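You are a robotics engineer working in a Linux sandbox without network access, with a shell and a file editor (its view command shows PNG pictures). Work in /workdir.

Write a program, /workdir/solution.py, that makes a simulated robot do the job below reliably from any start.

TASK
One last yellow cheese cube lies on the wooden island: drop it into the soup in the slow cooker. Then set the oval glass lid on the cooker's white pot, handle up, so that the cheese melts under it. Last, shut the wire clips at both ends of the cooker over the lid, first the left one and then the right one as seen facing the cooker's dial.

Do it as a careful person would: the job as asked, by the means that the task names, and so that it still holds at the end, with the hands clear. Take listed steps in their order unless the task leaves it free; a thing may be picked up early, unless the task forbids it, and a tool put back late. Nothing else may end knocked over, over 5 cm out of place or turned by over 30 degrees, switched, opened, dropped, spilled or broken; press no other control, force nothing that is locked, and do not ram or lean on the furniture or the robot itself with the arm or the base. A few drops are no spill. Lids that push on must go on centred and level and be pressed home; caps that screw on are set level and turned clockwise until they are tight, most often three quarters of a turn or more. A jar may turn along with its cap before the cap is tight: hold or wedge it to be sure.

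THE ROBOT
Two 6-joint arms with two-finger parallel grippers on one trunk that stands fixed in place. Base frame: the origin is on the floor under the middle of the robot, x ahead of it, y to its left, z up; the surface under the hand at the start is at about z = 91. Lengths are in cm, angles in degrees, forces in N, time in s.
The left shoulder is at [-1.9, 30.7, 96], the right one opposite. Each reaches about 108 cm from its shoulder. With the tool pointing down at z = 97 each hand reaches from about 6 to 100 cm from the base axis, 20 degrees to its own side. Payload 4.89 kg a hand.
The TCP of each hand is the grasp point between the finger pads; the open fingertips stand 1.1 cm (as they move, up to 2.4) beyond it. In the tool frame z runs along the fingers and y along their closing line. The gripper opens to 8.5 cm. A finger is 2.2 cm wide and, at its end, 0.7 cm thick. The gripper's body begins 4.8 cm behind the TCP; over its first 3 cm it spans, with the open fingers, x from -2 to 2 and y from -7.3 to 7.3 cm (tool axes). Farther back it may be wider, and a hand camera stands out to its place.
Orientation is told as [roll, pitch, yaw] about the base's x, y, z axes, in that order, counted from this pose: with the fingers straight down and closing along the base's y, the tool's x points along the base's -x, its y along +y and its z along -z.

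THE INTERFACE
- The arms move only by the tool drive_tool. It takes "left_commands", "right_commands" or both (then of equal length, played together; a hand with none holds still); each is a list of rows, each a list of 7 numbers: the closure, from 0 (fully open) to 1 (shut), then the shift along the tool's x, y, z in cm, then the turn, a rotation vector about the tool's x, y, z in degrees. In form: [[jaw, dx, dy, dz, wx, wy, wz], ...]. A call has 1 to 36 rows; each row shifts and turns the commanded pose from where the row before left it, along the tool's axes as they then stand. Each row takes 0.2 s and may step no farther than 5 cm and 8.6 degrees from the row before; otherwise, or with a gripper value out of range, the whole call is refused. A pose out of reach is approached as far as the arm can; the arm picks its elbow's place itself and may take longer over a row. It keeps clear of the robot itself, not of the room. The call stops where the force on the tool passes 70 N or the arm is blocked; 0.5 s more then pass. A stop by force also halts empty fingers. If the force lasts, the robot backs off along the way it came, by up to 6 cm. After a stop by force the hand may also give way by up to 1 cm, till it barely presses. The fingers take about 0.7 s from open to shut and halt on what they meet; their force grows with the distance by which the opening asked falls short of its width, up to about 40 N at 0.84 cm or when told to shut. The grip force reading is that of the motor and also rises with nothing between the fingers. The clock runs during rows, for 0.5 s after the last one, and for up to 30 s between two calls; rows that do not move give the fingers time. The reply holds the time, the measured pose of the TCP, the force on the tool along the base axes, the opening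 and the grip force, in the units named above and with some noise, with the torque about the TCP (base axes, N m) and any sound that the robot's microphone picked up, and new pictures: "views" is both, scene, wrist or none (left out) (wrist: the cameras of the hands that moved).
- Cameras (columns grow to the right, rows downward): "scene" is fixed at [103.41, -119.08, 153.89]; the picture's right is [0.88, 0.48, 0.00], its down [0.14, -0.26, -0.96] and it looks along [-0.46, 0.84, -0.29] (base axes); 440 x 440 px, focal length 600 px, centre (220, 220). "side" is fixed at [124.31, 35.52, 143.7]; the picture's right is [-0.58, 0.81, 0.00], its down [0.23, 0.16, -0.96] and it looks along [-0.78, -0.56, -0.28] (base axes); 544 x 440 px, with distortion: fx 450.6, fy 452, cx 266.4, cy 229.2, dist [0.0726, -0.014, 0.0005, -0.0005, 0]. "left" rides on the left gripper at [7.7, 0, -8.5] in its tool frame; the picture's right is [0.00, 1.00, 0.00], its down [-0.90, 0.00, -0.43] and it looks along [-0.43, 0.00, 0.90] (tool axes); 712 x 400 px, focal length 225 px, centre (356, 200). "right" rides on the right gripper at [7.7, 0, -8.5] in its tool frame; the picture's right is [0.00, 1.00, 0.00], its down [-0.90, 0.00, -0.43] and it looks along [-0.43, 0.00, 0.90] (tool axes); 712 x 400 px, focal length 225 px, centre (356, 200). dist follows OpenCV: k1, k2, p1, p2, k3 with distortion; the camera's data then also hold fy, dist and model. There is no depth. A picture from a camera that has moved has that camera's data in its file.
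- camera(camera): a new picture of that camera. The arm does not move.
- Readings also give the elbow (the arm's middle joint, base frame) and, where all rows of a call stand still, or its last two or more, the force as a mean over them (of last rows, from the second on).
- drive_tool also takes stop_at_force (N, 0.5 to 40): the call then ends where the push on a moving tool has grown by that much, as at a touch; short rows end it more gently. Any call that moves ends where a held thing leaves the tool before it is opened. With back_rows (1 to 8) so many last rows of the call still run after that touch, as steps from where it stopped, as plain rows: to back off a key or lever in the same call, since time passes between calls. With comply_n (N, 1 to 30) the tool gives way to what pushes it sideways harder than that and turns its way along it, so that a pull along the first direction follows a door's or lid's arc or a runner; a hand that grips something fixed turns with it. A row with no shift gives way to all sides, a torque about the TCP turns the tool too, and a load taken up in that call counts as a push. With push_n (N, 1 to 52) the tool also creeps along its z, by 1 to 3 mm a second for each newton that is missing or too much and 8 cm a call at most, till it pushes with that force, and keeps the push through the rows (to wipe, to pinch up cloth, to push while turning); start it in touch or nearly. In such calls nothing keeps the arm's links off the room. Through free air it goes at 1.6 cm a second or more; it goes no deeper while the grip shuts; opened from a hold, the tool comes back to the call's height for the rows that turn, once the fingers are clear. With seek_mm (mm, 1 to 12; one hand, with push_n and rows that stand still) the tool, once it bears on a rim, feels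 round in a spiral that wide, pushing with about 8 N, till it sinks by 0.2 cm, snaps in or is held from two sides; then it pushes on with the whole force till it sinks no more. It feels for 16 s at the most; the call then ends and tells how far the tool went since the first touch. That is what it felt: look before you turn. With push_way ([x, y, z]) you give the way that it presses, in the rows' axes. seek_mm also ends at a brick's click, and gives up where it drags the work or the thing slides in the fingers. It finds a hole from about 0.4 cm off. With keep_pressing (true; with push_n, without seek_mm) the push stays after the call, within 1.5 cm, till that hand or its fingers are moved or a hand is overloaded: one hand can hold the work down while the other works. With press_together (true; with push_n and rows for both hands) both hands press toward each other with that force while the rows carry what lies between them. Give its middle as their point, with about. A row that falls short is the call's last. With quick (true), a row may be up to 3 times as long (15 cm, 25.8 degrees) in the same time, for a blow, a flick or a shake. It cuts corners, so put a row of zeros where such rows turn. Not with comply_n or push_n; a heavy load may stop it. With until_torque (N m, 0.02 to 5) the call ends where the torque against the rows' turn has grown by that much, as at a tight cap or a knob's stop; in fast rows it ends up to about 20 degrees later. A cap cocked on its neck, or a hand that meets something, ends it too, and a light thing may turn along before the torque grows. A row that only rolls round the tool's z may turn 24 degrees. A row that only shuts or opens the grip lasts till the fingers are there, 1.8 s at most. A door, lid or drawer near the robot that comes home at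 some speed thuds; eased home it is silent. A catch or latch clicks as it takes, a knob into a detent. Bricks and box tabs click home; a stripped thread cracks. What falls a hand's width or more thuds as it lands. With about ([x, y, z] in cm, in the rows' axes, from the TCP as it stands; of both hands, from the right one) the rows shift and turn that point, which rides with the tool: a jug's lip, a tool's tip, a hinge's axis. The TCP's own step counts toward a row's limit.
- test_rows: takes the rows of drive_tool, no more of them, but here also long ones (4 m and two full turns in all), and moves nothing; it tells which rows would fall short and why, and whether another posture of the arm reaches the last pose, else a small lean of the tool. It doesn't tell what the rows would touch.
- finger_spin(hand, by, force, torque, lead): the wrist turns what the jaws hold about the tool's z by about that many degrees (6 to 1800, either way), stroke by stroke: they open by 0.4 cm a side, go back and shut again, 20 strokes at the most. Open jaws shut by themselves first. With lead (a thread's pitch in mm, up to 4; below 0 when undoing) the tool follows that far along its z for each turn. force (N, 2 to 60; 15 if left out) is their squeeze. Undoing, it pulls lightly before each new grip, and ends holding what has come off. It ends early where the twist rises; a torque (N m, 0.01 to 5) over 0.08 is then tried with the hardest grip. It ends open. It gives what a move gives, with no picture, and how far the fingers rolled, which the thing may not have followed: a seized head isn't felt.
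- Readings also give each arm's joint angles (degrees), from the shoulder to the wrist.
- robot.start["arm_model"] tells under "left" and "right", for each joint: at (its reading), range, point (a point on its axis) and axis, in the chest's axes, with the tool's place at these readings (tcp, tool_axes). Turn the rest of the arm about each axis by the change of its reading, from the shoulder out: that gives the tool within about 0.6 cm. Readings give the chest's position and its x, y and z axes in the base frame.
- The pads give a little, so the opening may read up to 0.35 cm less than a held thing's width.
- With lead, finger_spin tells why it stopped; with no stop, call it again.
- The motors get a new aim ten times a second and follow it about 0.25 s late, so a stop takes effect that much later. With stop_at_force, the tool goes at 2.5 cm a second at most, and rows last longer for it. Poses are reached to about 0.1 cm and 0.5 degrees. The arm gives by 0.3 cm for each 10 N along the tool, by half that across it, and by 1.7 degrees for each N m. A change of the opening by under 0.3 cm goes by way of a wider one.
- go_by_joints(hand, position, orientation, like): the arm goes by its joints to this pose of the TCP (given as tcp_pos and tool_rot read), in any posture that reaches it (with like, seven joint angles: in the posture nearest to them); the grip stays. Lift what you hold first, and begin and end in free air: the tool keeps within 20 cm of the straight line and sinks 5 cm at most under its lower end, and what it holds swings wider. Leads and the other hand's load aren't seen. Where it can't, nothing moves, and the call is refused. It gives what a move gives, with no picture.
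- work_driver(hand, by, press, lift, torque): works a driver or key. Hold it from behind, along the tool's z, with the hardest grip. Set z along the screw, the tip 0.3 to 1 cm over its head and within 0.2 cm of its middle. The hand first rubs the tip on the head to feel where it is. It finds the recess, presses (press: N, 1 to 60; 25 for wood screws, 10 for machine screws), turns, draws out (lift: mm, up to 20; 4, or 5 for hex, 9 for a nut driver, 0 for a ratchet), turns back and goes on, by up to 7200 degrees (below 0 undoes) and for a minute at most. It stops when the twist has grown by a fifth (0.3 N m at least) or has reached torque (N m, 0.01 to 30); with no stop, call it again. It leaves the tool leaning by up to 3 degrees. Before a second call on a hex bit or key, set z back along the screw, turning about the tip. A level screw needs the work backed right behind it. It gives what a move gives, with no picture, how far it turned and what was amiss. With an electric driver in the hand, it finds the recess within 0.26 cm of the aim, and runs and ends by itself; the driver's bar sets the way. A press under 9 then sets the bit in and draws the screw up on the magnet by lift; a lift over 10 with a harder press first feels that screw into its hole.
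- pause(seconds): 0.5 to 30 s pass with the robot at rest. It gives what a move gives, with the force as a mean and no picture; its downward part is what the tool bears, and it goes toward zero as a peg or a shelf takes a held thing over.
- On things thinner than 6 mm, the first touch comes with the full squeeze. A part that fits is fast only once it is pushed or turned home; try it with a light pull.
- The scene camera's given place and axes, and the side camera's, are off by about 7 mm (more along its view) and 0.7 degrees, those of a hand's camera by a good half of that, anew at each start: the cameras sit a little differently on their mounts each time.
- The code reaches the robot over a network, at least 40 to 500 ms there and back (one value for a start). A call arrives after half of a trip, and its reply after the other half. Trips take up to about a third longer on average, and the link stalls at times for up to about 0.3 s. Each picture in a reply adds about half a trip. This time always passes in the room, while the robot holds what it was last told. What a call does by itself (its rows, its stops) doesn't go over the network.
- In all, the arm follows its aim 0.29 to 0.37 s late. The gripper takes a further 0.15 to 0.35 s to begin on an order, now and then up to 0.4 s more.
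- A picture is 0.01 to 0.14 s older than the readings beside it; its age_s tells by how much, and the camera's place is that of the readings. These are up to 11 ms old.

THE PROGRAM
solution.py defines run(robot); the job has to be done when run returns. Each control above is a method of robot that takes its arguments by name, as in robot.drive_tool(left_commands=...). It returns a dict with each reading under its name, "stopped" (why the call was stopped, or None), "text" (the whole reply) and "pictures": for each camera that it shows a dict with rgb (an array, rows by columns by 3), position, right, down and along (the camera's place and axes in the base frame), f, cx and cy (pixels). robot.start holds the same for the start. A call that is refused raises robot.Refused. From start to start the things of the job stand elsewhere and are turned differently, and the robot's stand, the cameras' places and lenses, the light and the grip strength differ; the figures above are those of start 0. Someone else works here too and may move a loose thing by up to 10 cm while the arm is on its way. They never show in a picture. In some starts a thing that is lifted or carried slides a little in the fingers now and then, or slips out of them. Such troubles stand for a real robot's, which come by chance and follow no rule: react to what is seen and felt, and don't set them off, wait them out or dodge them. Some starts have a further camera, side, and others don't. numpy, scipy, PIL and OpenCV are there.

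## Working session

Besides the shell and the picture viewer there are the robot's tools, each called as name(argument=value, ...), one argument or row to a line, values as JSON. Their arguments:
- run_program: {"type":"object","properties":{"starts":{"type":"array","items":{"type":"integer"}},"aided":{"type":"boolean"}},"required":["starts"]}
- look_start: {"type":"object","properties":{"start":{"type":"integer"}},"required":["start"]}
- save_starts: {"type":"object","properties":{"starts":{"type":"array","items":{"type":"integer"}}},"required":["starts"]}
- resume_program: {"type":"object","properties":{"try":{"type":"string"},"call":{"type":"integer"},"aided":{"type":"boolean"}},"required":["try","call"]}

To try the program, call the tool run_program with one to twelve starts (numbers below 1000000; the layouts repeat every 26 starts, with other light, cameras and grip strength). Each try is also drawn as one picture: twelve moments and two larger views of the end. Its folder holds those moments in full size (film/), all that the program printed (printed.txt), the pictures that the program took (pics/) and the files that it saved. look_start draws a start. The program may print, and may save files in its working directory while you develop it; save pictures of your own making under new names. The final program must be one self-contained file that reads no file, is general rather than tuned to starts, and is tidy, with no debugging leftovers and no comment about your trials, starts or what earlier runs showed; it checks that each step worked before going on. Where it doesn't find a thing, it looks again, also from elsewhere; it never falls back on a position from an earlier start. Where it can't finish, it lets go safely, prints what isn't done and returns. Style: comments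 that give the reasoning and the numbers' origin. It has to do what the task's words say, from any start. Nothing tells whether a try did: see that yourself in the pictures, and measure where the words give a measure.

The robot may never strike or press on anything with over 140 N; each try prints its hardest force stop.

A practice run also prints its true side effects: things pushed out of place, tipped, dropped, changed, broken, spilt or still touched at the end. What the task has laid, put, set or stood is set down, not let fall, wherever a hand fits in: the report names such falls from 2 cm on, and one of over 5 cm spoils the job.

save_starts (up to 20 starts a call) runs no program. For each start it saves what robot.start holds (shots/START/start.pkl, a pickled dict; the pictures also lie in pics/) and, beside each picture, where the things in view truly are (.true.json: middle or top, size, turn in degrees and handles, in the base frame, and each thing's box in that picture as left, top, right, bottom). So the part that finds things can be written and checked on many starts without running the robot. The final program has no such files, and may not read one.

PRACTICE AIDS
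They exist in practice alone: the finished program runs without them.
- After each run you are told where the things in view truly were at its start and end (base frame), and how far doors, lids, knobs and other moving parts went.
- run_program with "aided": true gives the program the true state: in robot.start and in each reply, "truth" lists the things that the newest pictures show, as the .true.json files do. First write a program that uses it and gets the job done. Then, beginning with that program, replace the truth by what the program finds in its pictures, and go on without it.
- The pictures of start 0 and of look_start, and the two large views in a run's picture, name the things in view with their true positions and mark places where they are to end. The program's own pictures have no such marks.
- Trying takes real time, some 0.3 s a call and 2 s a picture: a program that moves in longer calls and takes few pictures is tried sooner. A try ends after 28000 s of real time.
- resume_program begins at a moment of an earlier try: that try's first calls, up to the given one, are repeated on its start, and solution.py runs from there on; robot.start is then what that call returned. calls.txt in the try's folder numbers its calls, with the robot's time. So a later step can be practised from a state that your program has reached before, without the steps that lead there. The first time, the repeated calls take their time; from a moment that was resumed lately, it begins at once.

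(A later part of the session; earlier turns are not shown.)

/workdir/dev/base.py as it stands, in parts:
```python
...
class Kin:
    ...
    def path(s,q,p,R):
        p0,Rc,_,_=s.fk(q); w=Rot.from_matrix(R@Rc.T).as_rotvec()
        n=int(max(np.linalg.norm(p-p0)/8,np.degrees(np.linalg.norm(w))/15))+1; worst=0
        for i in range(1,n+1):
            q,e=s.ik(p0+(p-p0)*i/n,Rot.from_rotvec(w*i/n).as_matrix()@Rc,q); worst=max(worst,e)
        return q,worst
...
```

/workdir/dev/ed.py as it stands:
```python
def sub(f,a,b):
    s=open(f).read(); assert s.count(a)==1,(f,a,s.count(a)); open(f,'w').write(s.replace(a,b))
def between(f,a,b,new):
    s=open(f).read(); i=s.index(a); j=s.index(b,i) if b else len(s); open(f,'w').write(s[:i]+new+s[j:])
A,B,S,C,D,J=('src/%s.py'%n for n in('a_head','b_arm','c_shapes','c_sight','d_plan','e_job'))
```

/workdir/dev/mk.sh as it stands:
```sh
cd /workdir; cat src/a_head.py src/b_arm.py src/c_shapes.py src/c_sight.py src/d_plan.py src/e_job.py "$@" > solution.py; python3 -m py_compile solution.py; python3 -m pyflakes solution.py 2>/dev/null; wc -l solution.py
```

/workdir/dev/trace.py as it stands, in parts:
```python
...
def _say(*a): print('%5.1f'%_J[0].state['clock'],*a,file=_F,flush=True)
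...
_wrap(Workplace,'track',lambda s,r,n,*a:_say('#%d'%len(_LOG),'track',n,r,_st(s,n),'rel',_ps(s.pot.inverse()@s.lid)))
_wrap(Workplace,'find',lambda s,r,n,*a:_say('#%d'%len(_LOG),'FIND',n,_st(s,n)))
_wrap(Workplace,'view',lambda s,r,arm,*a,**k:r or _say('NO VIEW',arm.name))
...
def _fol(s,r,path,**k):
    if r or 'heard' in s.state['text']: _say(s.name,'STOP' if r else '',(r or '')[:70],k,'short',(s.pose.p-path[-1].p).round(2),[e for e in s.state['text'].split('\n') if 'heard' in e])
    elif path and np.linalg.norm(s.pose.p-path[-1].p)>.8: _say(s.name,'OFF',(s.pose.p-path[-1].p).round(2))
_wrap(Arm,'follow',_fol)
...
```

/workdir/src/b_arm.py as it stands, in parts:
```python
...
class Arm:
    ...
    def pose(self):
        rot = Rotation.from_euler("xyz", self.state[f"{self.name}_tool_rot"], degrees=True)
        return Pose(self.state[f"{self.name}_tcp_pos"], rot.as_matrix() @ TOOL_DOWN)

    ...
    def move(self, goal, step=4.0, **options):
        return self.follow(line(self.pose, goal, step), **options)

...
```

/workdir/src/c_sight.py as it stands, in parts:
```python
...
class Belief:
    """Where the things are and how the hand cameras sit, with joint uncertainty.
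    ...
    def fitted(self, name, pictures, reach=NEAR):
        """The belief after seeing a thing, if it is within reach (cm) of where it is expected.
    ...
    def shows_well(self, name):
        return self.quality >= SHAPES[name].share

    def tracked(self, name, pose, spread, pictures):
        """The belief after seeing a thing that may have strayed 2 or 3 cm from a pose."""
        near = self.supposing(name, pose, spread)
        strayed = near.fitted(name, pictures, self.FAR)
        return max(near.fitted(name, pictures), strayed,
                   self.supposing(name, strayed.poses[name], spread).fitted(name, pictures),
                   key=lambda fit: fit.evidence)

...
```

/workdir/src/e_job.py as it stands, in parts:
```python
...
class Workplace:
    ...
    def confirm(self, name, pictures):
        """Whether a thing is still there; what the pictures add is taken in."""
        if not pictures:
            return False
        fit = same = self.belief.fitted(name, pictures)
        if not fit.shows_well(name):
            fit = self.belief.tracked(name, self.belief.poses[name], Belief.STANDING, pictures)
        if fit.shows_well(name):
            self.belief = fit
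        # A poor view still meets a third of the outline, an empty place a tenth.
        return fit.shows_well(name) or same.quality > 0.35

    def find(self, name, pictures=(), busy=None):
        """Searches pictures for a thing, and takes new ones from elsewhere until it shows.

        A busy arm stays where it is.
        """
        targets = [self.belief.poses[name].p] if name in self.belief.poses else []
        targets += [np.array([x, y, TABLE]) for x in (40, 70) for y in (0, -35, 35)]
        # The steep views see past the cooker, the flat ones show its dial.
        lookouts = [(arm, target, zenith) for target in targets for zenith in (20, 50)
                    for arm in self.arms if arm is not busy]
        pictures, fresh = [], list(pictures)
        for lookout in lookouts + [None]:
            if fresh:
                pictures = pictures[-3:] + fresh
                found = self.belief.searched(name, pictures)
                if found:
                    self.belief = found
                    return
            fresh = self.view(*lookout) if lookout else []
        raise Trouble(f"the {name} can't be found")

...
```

run_program(
  starts=[321098,210987,109876,98765,87654,9876],
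  aided=true,
)

```text
start 321098: the program ran to its end; ended at 304 s after 135 calls; force stops 0; side effects: none; picture: runs/023_start321098/film.png
truly, at the start (base frame, cm): cheese cube middle [36.2, -54.4, 91.8], turned 27.0 degrees; stoneware crock middle [80.0, -30.0, 105.5], turned -104.0 degrees; glass lid middle [42.0, -13.0, 94.8], turned -90.0 degrees; crock rim top [80.0, -30.0, 111.8], turned -104.0 degrees; left lid clip middle [84.8, -8.4, 111.1], turned to 16.0 degrees (shut 90.0, open 16.0); right lid clip middle [73.7, -51.2, 111.1], turned to 16.0 degrees (shut 90.0, open 16.0); beef crumble middle [70.3, -30.7, 109.6], turned -104.0 degrees; potato chunk middle [70.3, -32.3, 109.3], turned -104.0 degrees; carrot piece middle [70.5, -36.8, 109.6], turned -104.0 degrees; melting cheese piece middle [70.3, -27.2, 109.3], turned -104.0 degrees; beef crumble middle [71.7, -37.4, 109.6], turned -104.0 degrees; celery piece middle [71.4, -27.1, 109.4], turned -104.0 degrees; beef crumble middle [72.2, -29.8, 109.8], turned -104.0 degrees; beef crumble middle [71.4, -25.5, 109.4], turned -104.0 degrees
truly, at the end (base frame, cm): cheese cube middle [85.9, -27.2, 100.1], turned 64.0 degrees; stoneware crock middle [80.0, -30.0, 105.5], turned -104.0 degrees; glass lid middle [80.1, -30.1, 115.5], turned -104.0 degrees; crock rim top [80.0, -30.0, 111.8], turned -104.0 degrees; left lid clip middle [84.1, -11.6, 113.8], turned to 90.0 degrees (shut 90.0, open 16.0); right lid clip middle [74.5, -48.1, 113.8], turned to 90.0 degrees (shut 90.0, open 16.0)
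truly, parts that move: left lid clip turns from 90 (shut) to 16 (open) degrees: 16 at the start, 16 to 90 on the way, 90 at the end; right lid clip turns from 90 (shut) to 16 (open) degrees: 16 at the start, 16 to 90 on the way, 90 at the end; heat dial turns from 0 (shut) to 180 (open) degrees: 60 at the start, 60 to 60 on the way, 60 at the end
FAULT A_321098
Done: cheese in the soup.
Done: lid on the pot.
Done: left clip shut.
Done: right clip shut.

start 210987: the program crashed; ended at 125 s after 58 calls; force stops 0; side effects: cooker lid is still touched; picture: runs/023_start210987/film.png
truly, at the start (base frame, cm): cheese cube middle [57.4, -26.0, 91.8], turned -179.0 degrees; stoneware crock middle [90.0, -20.0, 105.5], turned -104.0 degrees; glass lid middle [51.6, -1.2, 94.8], turned -93.0 degrees; crock rim top [90.0, -20.0, 111.8], turned -104.0 degrees; left lid clip middle [94.8, 1.6, 111.1], turned to 16.0 degrees (shut 90.0, open 16.0); right lid clip middle [83.7, -41.2, 111.1], turned to 16.0 degrees (shut 90.0, open 16.0)
truly, at the end (base frame, cm): cheese cube middle [95.4, -15.7, 100.1], turned 57.0 degrees; stoneware crock middle [90.0, -20.0, 105.5], turned -104.0 degrees; glass lid middle [75.4, -22.6, 119.8], turned -112.0 degrees; crock rim top [90.0, -20.0, 111.8], turned -104.0 degrees; left lid clip middle [94.8, 1.6, 111.1], turned to 16.0 degrees (shut 90.0, open 16.0); right lid clip middle [83.7, -41.2, 111.1], turned to 16.0 degrees (shut 90.0, open 16.0); beef crumble middle [80.3, -20.7, 109.6], turned -104.0 degrees; potato chunk middle [80.3, -22.3, 109.3], turned -104.0 degrees; carrot piece middle [80.5, -26.8, 109.6], turned -104.0 degrees; beef crumble middle [82.2, -19.8, 109.8], turned -104.0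 degrees; melting cheese piece middle [80.3, -17.2, 109.3], turned -104.0 degrees; potato chunk middle [82.7, -22.8, 109.3], turned -104.0 degrees; beef crumble middle [81.7, -27.4, 109.6], turned -104.0 degrees; melting cheese piece middle [83.2, -19.0, 109.5], turned -104.0 degrees; beef crumble middle [82.8, -28.2, 109.9], turned -104.0 degrees; potato chunk middle [83.6, -25.8, 109.4], turned -104.0 degrees
truly, parts that move: left lid clip turns from 90 (shut) to 16 (open) degrees: 16 at the start, 16 to 16 on the way, 16 at the end; right lid clip turns from 90 (shut) to 16 (open) degrees: 16 at the start, 16 to 16 on the way, 16 at the end; heat dial turns from 0 (shut) to 180 (open) degrees: 60 at the start, 60 to 60 on the way, 60 at the end
FAULT H_210987
Done: cheese in the soup.
Traceback (most recent call last):
  File "solution.py", line 1490, in run
    v=np.r_[robot.start['left_tcp_pos'],robot.start['right_tcp_pos']]; k=min(_M,key=lambda k:np.abs(v-_M[k]).max()); print('FAULT',k); _fault(k.split('_')[0]); _run2(robot)
                                                                                                                                                                ~~~~~^^^^^^^
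  File "solution.py", line 1444, in run
    try: _run(robot)
         ~~~~^^^^^^^
  File "solution.py", line 1395, in run
    steps[0][1]()
    ~~~~~~~~~~~^^
  File "solution.py", line 1458, in g
    return f(self,*a,**k)
  File "solution.py", line 1233, in set_lid
    if self.move_lid() and self.inspect_lid():
       ~~~~~~~~~~~~~^^
  File "solution.py", line 1266, in move_lid
    self.lower_lid(arm, grasp.inverse())
    ~~~~~~~~~~~~~~^^^^^^^^^^^^^^^^^^^^^^
  File "solution.py", line 1296, in lower_lid
    held = self.measure_lid(arm, held)
  File "solution.py", line 1284, in measure_lid
    self.find("pot", watching, busy=arm)
    ~~~~~~~~~^^^^^^^^^^^^^^^^^^^^^^^^^^^
  File "solution.py", line 1419, in g
    r=f(self,*a,**k); after(self,r,*a,**k); return r
                      ~~~~~^^^^^^^^^^^^^^^
TypeError: <lambda>() got an unexpected keyword argument 'busy'

start 109876: the program crashed; ended at 111 s after 54 calls; force stops 0; side effects: cooker lid is still touched; picture: runs/023_start109876/film.png
truly, at the start (base frame, cm): cheese cube middle [22.8, -21.9, 91.8], turned -34.0 degrees; stoneware crock middle [70.0, -15.0, 105.5], turned -104.0 degrees; glass lid middle [28.4, 1.9, 94.8], turned 103.0 degrees; crock rim top [70.0, -15.0, 111.8], turned -104.0 degrees; left lid clip middle [74.8, 6.6, 111.1], turned to 16.0 degrees (shut 90.0, open 16.0); right lid clip middle [63.7, -36.2, 111.1], turned to 16.0 degrees (shut 90.0, open 16.0); beef crumble middle [60.3, -20.6, 109.3], turned -104.0 degrees; beef crumble middle [61.7, -22.4, 109.6], turned -104.0 degrees; potato chunk middle [60.3, -17.3, 109.3], turned -104.0 degrees; beef crumble middle [62.8, -23.1, 109.9], turned -104.0 degrees; beef crumble middle [60.3, -15.7, 109.6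], turned -104.0 degrees; beef crumble middle [63.8, -24.8, 109.9], turned -104.0 degrees; potato chunk middle [63.6, -20.8, 109.4], turned -104.0 degrees; potato chunk middle [62.7, -17.8, 109.3], turned -104.0 degrees; beef crumble middle [62.2, -14.8, 109.8], turned -104.0 degrees; beef crumble middle [61.4, -10.5, 109.4], turned -104.0 degrees
truly, at the end (base frame, cm): cheese cube middle [76.2, -12.1, 100.1], turned 66.0 degrees; stoneware crock middle [70.0, -15.0, 105.5], turned -104.0 degrees; glass lid middle [54.9, -17.7, 120.8], turned -112.0 degrees; crock rim top [70.0, -15.0, 111.8], turned -104.0 degrees; left lid clip middle [74.8, 6.6, 111.1], turned to 16.0 degrees (shut 90.0, open 16.0); right lid clip middle [63.7, -36.2, 111.1], turned to 16.0 degrees (shut 90.0, open 16.0); beef crumble middle [60.3, -15.7, 109.6], turned -104.0 degrees; potato chunk middle [60.3, -17.3, 109.3], turned -104.0 degrees; beef crumble middle [60.3, -20.6, 109.3], turned -104.0 degrees; carrot piece middle [60.5, -21.8, 109.6], turned -104.0 degrees; beef crumble middle [62.2, -14.8, 109.8], turned -104.0 degrees; melting cheese piece middle [60.3, -12.2, 109.3], turned -104.0 degrees; beef crumble middle [61.7, -22.4, 109.6], turned -104.0 degrees; potato chunk middle [62.7, -17.8, 109.3], turned -104.0 degrees; celery piece middle [61.4, -12.1, 109.4], turned -104.0 degrees; melting cheese piece middle [63.2, -14.0, 109.5], turned -104.0 degrees
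truly, parts that move: left lid clip turns from 90 (shut) to 16 (open) degrees: 16 at the start, 16 to 16 on the way, 16 at the end; right lid clip turns from 90 (shut) to 16 (open) degrees: 16 at the start, 16 to 16 on the way, 16 at the end; heat dial turns from 0 (shut) to 180 (open) degrees: 60 at the start, 60 to 60 on the way, 60 at the end
FAULT H_109876
Done: cheese in the soup.
Traceback (most recent call last):
  File "solution.py", line 1490, in run
    v=np.r_[robot.start['left_tcp_pos'],robot.start['right_tcp_pos']]; k=min(_M,key=lambda k:np.abs(v-_M[k]).max()); print('FAULT',k); _fault(k.split('_')[0]); _run2(robot)
                                                                                                                                                                ~~~~~^^^^^^^
  File "solution.py", line 1444, in run
    try: _run(robot)
         ~~~~^^^^^^^
  File "solution.py", line 1395, in run
    steps[0][1]()
    ~~~~~~~~~~~^^
  File "solution.py", line 1458, in g
    return f(self,*a,**k)
  File "solution.py", line 1233, in set_lid
    if self.move_lid() and self.inspect_lid():
       ~~~~~~~~~~~~~^^
  File "solution.py", line 1266, in move_lid
    self.lower_lid(arm, grasp.inverse())
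    ~~~~~~~~~~~~~~^^^^^^^^^^^^^^^^^^^^^^
  File "solution.py", line 1296, in lower_lid
    held = self.measure_lid(arm, held)
  File "solution.py", line 1284, in measure_lid
    self.find("pot", watching, busy=arm)
    ~~~~~~~~~^^^^^^^^^^^^^^^^^^^^^^^^^^^
  File "solution.py", line 1419, in g
    r=f(self,*a,**k); after(self,r,*a,**k); return r
                      ~~~~~^^^^^^^^^^^^^^^
TypeError: <lambda>() got an unexpected keyword argument 'busy'

start 98765: the program crashed; ended at 169 s after 96 calls; force stops 0; side effects: cooker lid is still touched; picture: runs/023_start98765/film.png
truly, at the start (base frame, cm): cheese cube middle [38.3, -24.0, 91.8], turned 41.0 degrees; stoneware crock middle [80.0, -10.0, 105.5], turned -104.0 degrees; glass lid middle [35.7, 5.4, 94.8], turned -90.0 degrees; crock rim top [80.0, -10.0, 111.8], turned -104.0 degrees; left lid clip middle [84.8, 11.6, 111.1], turned to 16.0 degrees (shut 90.0, open 16.0); right lid clip middle [73.7, -31.2, 111.1], turned to 16.0 degrees (shut 90.0, open 16.0); potato chunk middle [70.3, -12.3, 109.3], turned -104.0 degrees; beef crumble middle [70.3, -10.7, 109.6], turned -104.0 degrees; beef crumble middle [71.7, -17.4, 109.6], turned -104.0 degrees; potato chunk middle [73.3, -5.2, 109.7], turned -104.0 degrees; beef crumble middle [72.8, -18.2, 109.9], turned -104.0 degrees; potato chunk middle [75.1, -1.5, 109.5], turned -104.0 degrees
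truly, at the end (base frame, cm): cheese cube middle [84.3, 0.1, 100.0], turned -113.0 degrees; stoneware crock middle [80.0, -10.0, 105.5], turned -104.0 degrees; glass lid middle [79.7, -6.9, 118.0], turned -70.0 degrees; crock rim top [80.0, -10.0, 111.8], turned -104.0 degrees; left lid clip middle [84.8, 11.6, 111.1], turned to 16.0 degrees (shut 90.0, open 16.0); right lid clip middle [73.7, -31.2, 111.1], turned to 16.0 degrees (shut 90.0, open 16.0); carrot piece middle [77.6, -6.4, 109.5], turned -104.0 degrees; potato chunk middle [77.9, -7.9, 109.5], turned -104.0 degrees; potato chunk middle [75.8, -6.0, 109.7], turned -104.0 degrees; celery piece middle [77.7, -4.9, 109.4], turned -104.0 degrees; potato chunk middle [77.5, -3.2, 109.6], turned -104.0 degrees; potato chunk middle [77.0, -10.6, 109.3], turned -104.0 degrees; carrot piece middle [75.9, -3.9, 109.6], turned -104.0 degrees; potato chunk middle [75.4, -9.0, 109.2], turned -104.0 degrees; beef crumble middle [78.9, -1.8, 109.8], turned -104.0 degrees; beef crumble middle [73.7, -7.7, 109.6], turned -104.0 degrees
truly, parts that move: left lid clip turns from 90 (shut) to 16 (open) degrees: 16 at the start, 16 to 16 on the way, 16 at the end; right lid clip turns from 90 (shut) to 16 (open) degrees: 16 at the start, 16 to 16 on the way, 16 at the end; heat dial turns from 0 (shut) to 180 (open) degrees: 60 at the start, 60 to 60 on the way, 60 at the end
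FAULT CE_98765
Done: cheese in the soup.
Traceback (most recent call last):
  File "solution.py", line 1490, in run
    v=np.r_[robot.start['left_tcp_pos'],robot.start['right_tcp_pos']]; k=min(_M,key=lambda k:np.abs(v-_M[k]).max()); print('FAULT',k); _fault(k.split('_')[0]); _run2(robot)
                                                                                                                                                                ~~~~~^^^^^^^
  File "solution.py", line 1444, in run
    try: _run(robot)
         ~~~~^^^^^^^
  File "solution.py", line 1395, in run
    steps[0][1]()
    ~~~~~~~~~~~^^
  File "solution.py", line 1233, in set_lid
    if self.move_lid() and self.inspect_lid():
       ~~~~~~~~~~~~~^^
  File "solution.py", line 1266, in move_lid
    self.lower_lid(arm, grasp.inverse())
    ~~~~~~~~~~~~~~^^^^^^^^^^^^^^^^^^^^^^
  File "solution.py", line 1301, in lower_lid
    held = self.measure_lid(arm, held)
  File "solution.py", line 1284, in measure_lid
    self.find("pot", watching, busy=arm)
    ~~~~~~~~~^^^^^^^^^^^^^^^^^^^^^^^^^^^
  File "solution.py", line 1419, in g
    r=f(self,*a,**k); after(self,r,*a,**k); return r
                      ~~~~~^^^^^^^^^^^^^^^
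TypeError: <lambda>() got an unexpected keyword argument 'busy'

start 87654: the program ran to its end; ended at 371 s after 155 calls; force stops 0; side effects: none; picture: runs/023_start87654/film.png
truly, at the start (base frame, cm): cheese cube middle [70.8, -29.0, 91.8], turned -151.0 degrees; stoneware crock middle [95.0, -5.0, 105.5], turned -104.0 degrees; glass lid middle [53.1, 1.6, 94.8], turned 76.0 degrees; crock rim top [95.0, -5.0, 111.8], turned -104.0 degrees; left lid clip middle [99.8, 16.6, 111.1], turned to 16.0 degrees (shut 90.0, open 16.0); right lid clip middle [88.7, -26.2, 111.1], turned to 16.0 degrees (shut 90.0, open 16.0)
truly, at the end (base frame, cm): cheese cube middle [97.1, -6.0, 100.1], turned 55.0 degrees; stoneware crock middle [95.0, -5.0, 105.5], turned -104.0 degrees; glass lid middle [95.0, -5.0, 115.5], turned -104.0 degrees; crock rim top [95.0, -5.0, 111.8], turned -104.0 degrees; left lid clip middle [99.1, 13.4, 113.8], turned to 90.0 degrees (shut 90.0, open 16.0); right lid clip middle [89.5, -23.1, 113.8], turned to 90.0 degrees (shut 90.0, open 16.0)
truly, parts that move: left lid clip turns from 90 (shut) to 16 (open) degrees: 16 at the start, 16 to 90 on the way, 90 at the end; right lid clip turns from 90 (shut) to 16 (open) degrees: 16 at the start, 16 to 90 on the way, 90 at the end; heat dial turns from 0 (shut) to 180 (open) degrees: 60 at the start, 60 to 60 on the way, 60 at the end
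FAULT AD_87654
Done: cheese in the soup.
Done: lid on the pot.
Done: left clip shut.
Done: right clip shut.

start 9876: the program crashed; ended at 127 s after 52 calls; force stops 0; side effects: cooker lid is still touched; picture: runs/023_start9876/film.png
truly, at the start (base frame, cm): cheese cube middle [76.2, -28.9, 91.8], turned -76.0 degrees; stoneware crock middle [90.0, 0.0, 105.5], turned -104.0 degrees; glass lid middle [49.7, 17.6, 94.8], turned -7.0 degrees; crock rim top [90.0, 0.0, 111.8], turned -104.0 degrees; left lid clip middle [94.8, 21.6, 111.1], turned to 16.0 degrees (shut 90.0, open 16.0); right lid clip middle [83.7, -21.2, 111.1], turned to 16.0 degrees (shut 90.0, open 16.0)
truly, at the end (base frame, cm): cheese cube middle [95.0, 3.9, 100.1], turned 59.0 degrees; stoneware crock middle [90.0, 0.0, 105.5], turned -104.0 degrees; glass lid middle [75.1, -2.5, 121.1], turned -111.0 degrees; crock rim top [90.0, 0.0, 111.8], turned -104.0 degrees; left lid clip middle [94.8, 21.6, 111.1], turned to 16.0 degrees (shut 90.0, open 16.0); right lid clip middle [83.7, -21.2, 111.1], turned to 16.0 degrees (shut 90.0, open 16.0); beef crumble middle [80.3, -0.7, 109.6], turned -104.0 degrees; potato chunk middle [80.3, -2.3, 109.3], turned -104.0 degrees; beef crumble middle [80.3, -5.6, 109.3], turned -104.0 degrees; carrot piece middle [80.5, -6.8, 109.6], turned -104.0 degrees; beef crumble middle [82.2, 0.2, 109.8], turned -104.0 degrees; melting cheese piece middle [80.3, 2.8, 109.3], turned -104.0 degrees; potato chunk middle [82.7, -2.8, 109.3], turned -104.0 degrees; beef crumble middle [81.7, -7.4, 109.6], turned -104.0 degrees; celery piece middle [81.4, 2.9, 109.4], turned -104.0 degrees; beef crumble middle [82.8, -8.1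, 109.9], turned -104.0 degrees
truly, parts that move: left lid clip turns from 90 (shut) to 16 (open) degrees: 16 at the start, 16 to 16 on the way, 16 at the end; right lid clip turns from 90 (shut) to 16 (open) degrees: 16 at the start, 16 to 16 on the way, 16 at the end; heat dial turns from 0 (shut) to 180 (open) degrees: 60 at the start, 60 to 60 on the way, 60 at the end
FAULT H_9876
Done: cheese in the soup.
Traceback (most recent call last):
  File "solution.py", line 1490, in run
    v=np.r_[robot.start['left_tcp_pos'],robot.start['right_tcp_pos']]; k=min(_M,key=lambda k:np.abs(v-_M[k]).max()); print('FAULT',k); _fault(k.split('_')[0]); _run2(robot)
                                                                                                                                                                ~~~~~^^^^^^^
  File "solution.py", line 1444, in run
    try: _run(robot)
         ~~~~^^^^^^^
  File "solution.py", line 1395, in run
    steps[0][1]()
    ~~~~~~~~~~~^^
  File "solution.py", line 1458, in g
    return f(self,*a,**k)
  File "solution.py", line 1233, in set_lid
    if self.move_lid() and self.inspect_lid():
       ~~~~~~~~~~~~~^^
  File "solution.py", line 1266, in move_lid
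    self.lower_lid(arm, grasp.inverse())
    ~~~~~~~~~~~~~~^^^^^^^^^^^^^^^^^^^^^^
  File "solution.py", line 1296, in lower_lid
    held = self.measure_lid(arm, held)
  File "solution.py", line 1284, in measure_lid
    self.find("pot", watching, busy=arm)
    ~~~~~~~~~^^^^^^^^^^^^^^^^^^^^^^^^^^^
  File "solution.py", line 1419, in g
    r=f(self,*a,**k); after(self,r,*a,**k); return r
                      ~~~~~^^^^^^^^^^^^^^^
TypeError: <lambda>() got an unexpected keyword argument 'busy'
```

```bash
cd /workdir && python3 dev/odd.py '023*' | cut -c1-170
```

```text
023_start109876 cube right tilt 0 True; lid right tilt 0 True
       62.7 INJECT at set_lid
       92.0 #16 confirm pot False (66.00 -22.06 111.82 y-111.9 t0.0) q0.94 e48 TRUE(70.0 -15.0 111.80 y-104 t0)
023_start210987 cube right tilt 0 True; lid right tilt 20 True
       71.7 INJECT at set_lid
      102.6 #16 confirm pot False (85.94 -27.09 111.78 y-112.0 t0.0) q0.88 e51 TRUE(90.0 -20.0 111.80 y-104 t0)
023_start321098 cube right tilt 0 True; cube right tilt 0 True; lid right tilt 10 False; lid right tilt 10 True; fd[ 0.14 -0.01  0.07]; 0.42; lid right tilt 15 True; 0.21
       59.2 INJECT at deliver_cube
       68.7 holds False 1.12 Fz -0.9
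       76.3 left OFF [ 0.79 17.9   7.95]
       81.9 #12 FIND cube (36.28 -54.19 91.80 y47.0 t0.0) q1.00 e4 TRUE(36.2 -54.2 91.80 y44 t0)
      142.1 #18 confirm lid False (42.10 -13.01 91.00 y-89.9 t0.0) q0.90 e43 TRUE(40.1 -22.6 91.05 y-90 t0)
      144.4 #19 FIND lid (40.26 -22.55 91.00 y-90.0 t0.0) q0.93 e38 TRUE(40.1 -22.6 91.05 y-90 t0)
      240.9 STRAIGHTENED
023_start87654 cube right tilt 0 True; cube right tilt 0 True; lid left tilt 0 True; fd[ 0.05 -0.03  0.03]; lid right tilt 50 True; fd[-0.05  0.01  0.83]; lid right tilt 
       61.4 INJECT at deliver_cube
       72.5 holds False 1.13 Fz -0.2
       81.0 #11 FIND cube (70.73 -29.02 91.80 y26.7 t0.0) q1.00 e4 TRUE(70.7 -29.0 91.80 y-153 t0)
      188.6 #20 FIND lid (53.00 1.39 90.98 y-103.8 t0.0) q0.91 e108 TRUE(53.1 1.4 91.05 y-104 t0)
      188.6 inspect False (3.87 -42.27 -20.78 y0.1 t0.0)
      225.4 INJECT at lower_lid
      246.4 inspect False (0.25 1.54 0.63 y4.1 t3.5)
023_start9876 cube right tilt 12 True; lid right tilt 30 True
       79.2 INJECT at set_lid
      112.2 #16 confirm pot False (86.03 -7.01 111.82 y-112.0 t0.0) q0.86 e44 TRUE(90.0 0.0 111.80 y-104 t0)
023_start98765 cube right tilt 0 True; lid right tilt 20 True; lid right tilt 20 False; lid right tilt 20 True; lid right tilt 20 True
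       47.0 INJECT at deliver_cube
       52.2 #10 confirm pot True (79.65 -6.97 111.84 y-70.8 t0.1) q0.55 e2 TRUE(80.0 -10.0 111.80 y-104 t0)
       83.6 right STOP stopped in row 8 (right hand): the held thing left the tool; the comma {} short [-32.4   16.33  -8.77] []
       93.2 #15 FIND lid (36.02 5.25 91.00 y-90.6 t0.0) q0.92 e109 TRUE(36.0 5.4 91.05 y-90 t0)
       93.2 inspect False (-25.89 -37.21 -20.78 y-19.8 t0.1)
      106.8 #17 confirm lid False (36.01 5.26 91.00 y-90.6 t0.0) q0.93 e47 TRUE(41.1 6.0 91.05 y-92 t0)
      108.4 #18 FIND lid (41.13 5.89 91.00 y-91.7 t0.0) q0.92 e44 TRUE(41.1 6.0 91.05 y-92 t0)
      125.1 right STOP stopped in row 8 (right hand): the held thing left the tool; the comma {} short [-27.08  16.79  -9.65] []
      134.6 #23 FIND lid (41.67 5.85 91.00 y-91.0 t0.0) q0.93 e112 TRUE(41.6 6.0 91.05 y-91 t0)
      134.6 inspect False (-24.57 -31.67 -20.79 y-20.1 t0.1)
      164.1 #29 confirm pot True (79.79 -7.09 111.82 y-69.8 t0.0) q0.59 e5 TRUE(80.0 -10.0 111.80 y-104 t0)
      168.0 #31 confirm pot False (79.78 -7.09 111.82 y-69.9 t0.0) q0.93 e64 TRUE(80.0 -10.0 111.80 y-104 t0)
```

```bash
cd /workdir && python3 - <<'E'
exec(open('dev/ed.py').read())
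between(J,'''        fit = same = self.belief.fitted(name, pictures)''','''    def find(self''','''        same = self.belief.fitted(name, pictures)
        if same.shows_well(name):
            self.belief = same
            return True
        # One arc of an oval fits in many places: it takes more to believe in a move.
        moved = self.belief.tracked(name, self.belief.poses[name], Belief.STANDING, pictures)
        if moved.shows_well(name) and moved.quality > 0.75:
            self.belief = moved
            return True
        # A poor view still meets a third of the outline, an empty place a tenth.
        return same.quality > 0.35

''')
sub(J,'''        """Whether a thing is still there; what the pictures add is taken in."""''','''        """Whether a thing is still there, or close by; what the pictures add is taken in."""''')
sub('dev/trace.py',"lambda s,r,n,*a:_say('#%d'%len(_LOG),'FIND'","lambda s,r,n,*a,**k:_say('#%d'%len(_LOG),'FIND'")
sub('dev/trace.py',"_say(s.name,'OFF',(s.pose.p-path[-1].p).round(2))","_say(s.name,'OFF',(s.pose.p-path[-1].p).round(2),s.pose.p.round(),s.state['text'].replace('\\n',' | '))")
E
python3 dev/mkinj.py 321098:A 210987:H 109876:H 98765:CE 9876:H; sh dev/mk.sh dev/trace.py /tmp/inj.py
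```

```text
1494 solution.py
```

run_program(
  starts=[321098,210987,109876,98765,9876],
  aided=true,
)

```text
start 321098: the program ran to its end; ended at 321 s after 139 calls; force stops 0; side effects: none; picture: runs/024_start321098/film.png
truly, at the start (base frame, cm): cheese cube middle [36.2, -54.4, 91.8], turned 27.0 degrees; stoneware crock middle [80.0, -30.0, 105.5], turned -104.0 degrees; glass lid middle [42.0, -13.0, 94.8], turned -90.0 degrees; crock rim top [80.0, -30.0, 111.8], turned -104.0 degrees; left lid clip middle [84.8, -8.4, 111.1], turned to 16.0 degrees (shut 90.0, open 16.0); right lid clip middle [73.7, -51.2, 111.1], turned to 16.0 degrees (shut 90.0, open 16.0); beef crumble middle [70.3, -30.7, 109.6], turned -104.0 degrees; potato chunk middle [70.3, -32.3, 109.3], turned -104.0 degrees; carrot piece middle [70.5, -36.8, 109.6], turned -104.0 degrees; melting cheese piece middle [70.3, -27.2, 109.3], turned -104.0 degrees; beef crumble middle [71.7, -37.4, 109.6], turned -104.0 degrees; celery piece middle [71.4, -27.1, 109.4], turned -104.0 degrees; beef crumble middle [72.2, -29.8, 109.8], turned -104.0 degrees; beef crumble middle [71.4, -25.5, 109.4], turned -104.0 degrees
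truly, at the end (base frame, cm): cheese cube middle [86.1, -27.4, 100.1], turned 66.0 degrees; stoneware crock middle [80.0, -30.0, 105.5], turned -104.0 degrees; glass lid middle [80.0, -30.1, 115.5], turned -104.0 degrees; crock rim top [80.0, -30.0, 111.8], turned -104.0 degrees; left lid clip middle [84.1, -11.6, 113.8], turned to 90.0 degrees (shut 90.0, open 16.0); right lid clip middle [74.5, -48.1, 113.8], turned to 90.0 degrees (shut 90.0, open 16.0)
truly, parts that move: left lid clip turns from 90 (shut) to 16 (open) degrees: 16 at the start, 16 to 90 on the way, 90 at the end; right lid clip turns from 90 (shut) to 16 (open) degrees: 16 at the start, 16 to 90 on the way, 90 at the end; heat dial turns from 0 (shut) to 180 (open) degrees: 60 at the start, 60 to 60 on the way, 60 at the end
FAULT A_321098
Done: cheese in the soup.
Done: lid on the pot.
Done: left clip shut.
Done: right clip shut.

start 210987: the program ran to its end; ended at 177 s after 83 calls; force stops 0; side effects: none; picture: runs/024_start210987/film.png
truly, at the start (base frame, cm): cheese cube middle [57.4, -26.0, 91.8], turned -179.0 degrees; stoneware crock middle [90.0, -20.0, 105.5], turned -104.0 degrees; glass lid middle [51.6, -1.2, 94.8], turned -93.0 degrees; crock rim top [90.0, -20.0, 111.8], turned -104.0 degrees; left lid clip middle [94.8, 1.6, 111.1], turned to 16.0 degrees (shut 90.0, open 16.0); right lid clip middle [83.7, -41.2, 111.1], turned to 16.0 degrees (shut 90.0, open 16.0)
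truly, at the end (base frame, cm): cheese cube middle [95.5, -16.0, 100.1], turned 55.0 degrees; stoneware crock middle [90.0, -20.0, 105.5], turned -104.0 degrees; glass lid middle [52.4, -8.1, 94.8], turned -93.0 degrees; crock rim top [90.0, -20.0, 111.8], turned -104.0 degrees; left lid clip middle [94.8, 1.6, 111.1], turned to 16.0 degrees (shut 90.0, open 16.0); right lid clip middle [83.7, -41.2, 111.1], turned to 16.0 degrees (shut 90.0, open 16.0)
truly, parts that move: left lid clip turns from 90 (shut) to 16 (open) degrees: 16 at the start, 16 to 16 on the way, 16 at the end; right lid clip turns from 90 (shut) to 16 (open) degrees: 16 at the start, 16 to 16 on the way, 16 at the end; heat dial turns from 0 (shut) to 180 (open) degrees: 60 at the start, 60 to 60 on the way, 60 at the end
FAULT H_210987
Done: cheese in the soup.
Stopped: nothing bears the load where it is to be set down.  Not done: lid on the pot, left clip shut, right clip shut.

start 109876: the program ran to its end; ended at 213 s after 112 calls; force stops 0; side effects: none; picture: runs/024_start109876/film.png
truly, at the start (base frame, cm): cheese cube middle [22.8, -21.9, 91.8], turned -34.0 degrees; stoneware crock middle [70.0, -15.0, 105.5], turned -104.0 degrees; glass lid middle [28.4, 1.9, 94.8], turned 103.0 degrees; crock rim top [70.0, -15.0, 111.8], turned -104.0 degrees; left lid clip middle [74.8, 6.6, 111.1], turned to 16.0 degrees (shut 90.0, open 16.0); right lid clip middle [63.7, -36.2, 111.1], turned to 16.0 degrees (shut 90.0, open 16.0); beef crumble middle [60.3, -20.6, 109.3], turned -104.0 degrees; beef crumble middle [61.7, -22.4, 109.6], turned -104.0 degrees; potato chunk middle [60.3, -17.3, 109.3], turned -104.0 degrees; beef crumble middle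 [62.8, -23.1, 109.9], turned -104.0 degrees; beef crumble middle [60.3, -15.7, 109.6], turned -104.0 degrees; beef crumble middle [63.8, -24.8, 109.9], turned -104.0 degrees; potato chunk middle [63.6, -20.8, 109.4], turned -104.0 degrees; potato chunk middle [62.7, -17.8, 109.3], turned -104.0 degrees; beef crumble middle [62.2, -14.8, 109.8], turned -104.0 degrees; beef crumble middle [61.4, -10.5, 109.4], turned -104.0 degrees
truly, at the end (base frame, cm): cheese cube middle [76.2, -12.1, 100.1], turned 64.0 degrees; stoneware crock middle [70.0, -15.0, 105.5], turned -104.0 degrees; glass lid middle [70.1, -15.0, 115.5], turned -104.0 degrees; crock rim top [70.0, -15.0, 111.8], turned -104.0 degrees; left lid clip middle [74.1, 3.4, 113.8], turned to 90.0 degrees (shut 90.0, open 16.0); right lid clip middle [64.5, -33.1, 113.8], turned to 90.0 degrees (shut 90.0, open 16.0)
truly, parts that move: left lid clip turns from 90 (shut) to 16 (open) degrees: 16 at the start, 16 to 90 on the way, 90 at the end; right lid clip turns from 90 (shut) to 16 (open) degrees: 16 at the start, 16 to 90 on the way, 90 at the end; heat dial turns from 0 (shut) to 180 (open) degrees: 60 at the start, 60 to 60 on the way, 60 at the end
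FAULT H_109876
Done: cheese in the soup.
Done: lid on the pot.
Done: left clip shut.
Done: right clip shut.

start 98765: the program ran to its end; ended at 304 s after 152 calls; force stops 0; side effects: none; picture: runs/024_start98765/film.png
truly, at the start (base frame, cm): cheese cube middle [38.3, -24.0, 91.8], turned 41.0 degrees; stoneware crock middle [80.0, -10.0, 105.5], turned -104.0 degrees; glass lid middle [35.7, 5.4, 94.8], turned -90.0 degrees; crock rim top [80.0, -10.0, 111.8], turned -104.0 degrees; left lid clip middle [84.8, 11.6, 111.1], turned to 16.0 degrees (shut 90.0, open 16.0); right lid clip middle [73.7, -31.2, 111.1], turned to 16.0 degrees (shut 90.0, open 16.0); potato chunk middle [70.3, -12.3, 109.3], turned -104.0 degrees; beef crumble middle [70.3, -10.7, 109.6], turned -104.0 degrees; beef crumble middle [71.7, -17.4, 109.6], turned -104.0 degrees; potato chunk middle [73.3, -5.2, 109.7], turned -104.0 degrees; beef crumble middle [72.8, -18.2, 109.9], turned -104.0 degrees; potato chunk middle [75.1, -1.5, 109.5], turned -104.0 degrees
truly, at the end (base frame, cm): cheese cube middle [86.0, -7.4, 100.1], turned 60.0 degrees; stoneware crock middle [80.0, -10.0, 105.5], turned -104.0 degrees; glass lid middle [80.1, -10.0, 115.5], turned -103.0 degrees; crock rim top [80.0, -10.0, 111.8], turned -104.0 degrees; left lid clip middle [84.1, 8.4, 113.8], turned to 90.0 degrees (shut 90.0, open 16.0); right lid clip middle [74.5, -28.1, 113.8], turned to 90.0 degrees (shut 90.0, open 16.0)
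truly, parts that move: left lid clip turns from 90 (shut) to 16 (open) degrees: 16 at the start, 16 to 90 on the way, 90 at the end; right lid clip turns from 90 (shut) to 16 (open) degrees: 16 at the start, 16 to 90 on the way, 90 at the end; heat dial turns from 0 (shut) to 180 (open) degrees: 60 at the start, 60 to 60 on the way, 60 at the end
FAULT CE_98765
Done: cheese in the soup.
Done: lid on the pot.
Done: left clip shut.
Done: right clip shut.

start 9876: the program ran to its end; ended at 296 s after 142 calls; force stops 0; side effects: none; picture: runs/024_start9876/film.png
truly, at the start (base frame, cm): cheese cube middle [76.2, -28.9, 91.8], turned -76.0 degrees; stoneware crock middle [90.0, 0.0, 105.5], turned -104.0 degrees; glass lid middle [49.7, 17.6, 94.8], turned -7.0 degrees; crock rim top [90.0, 0.0, 111.8], turned -104.0 degrees; left lid clip middle [94.8, 21.6, 111.1], turned to 16.0 degrees (shut 90.0, open 16.0); right lid clip middle [83.7, -21.2, 111.1], turned to 16.0 degrees (shut 90.0, open 16.0)
truly, at the end (base frame, cm): cheese cube middle [94.9, 4.0, 100.1], turned 117.0 degrees; stoneware crock middle [90.0, 0.0, 105.5], turned -104.0 degrees; glass lid middle [90.1, 0.0, 115.5], turned -104.0 degrees; crock rim top [90.0, 0.0, 111.8], turned -104.0 degrees; left lid clip middle [94.1, 18.4, 113.8], turned to 90.0 degrees (shut 90.0, open 16.0); right lid clip middle [84.5, -18.1, 113.8], turned to 90.0 degrees (shut 90.0, open 16.0)
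truly, parts that move: left lid clip turns from 90 (shut) to 16 (open) degrees: 16 at the start, 16 to 90 on the way, 90 at the end; right lid clip turns from 90 (shut) to 16 (open) degrees: 16 at the start, 16 to 90 on the way, 90 at the end; heat dial turns from 0 (shut) to 180 (open) degrees: 60 at the start, 60 to 60 on the way, 60 at the end
FAULT H_9876
Done: cheese in the soup.
Done: lid on the pot.
Done: left clip shut.
Done: right clip shut.
```

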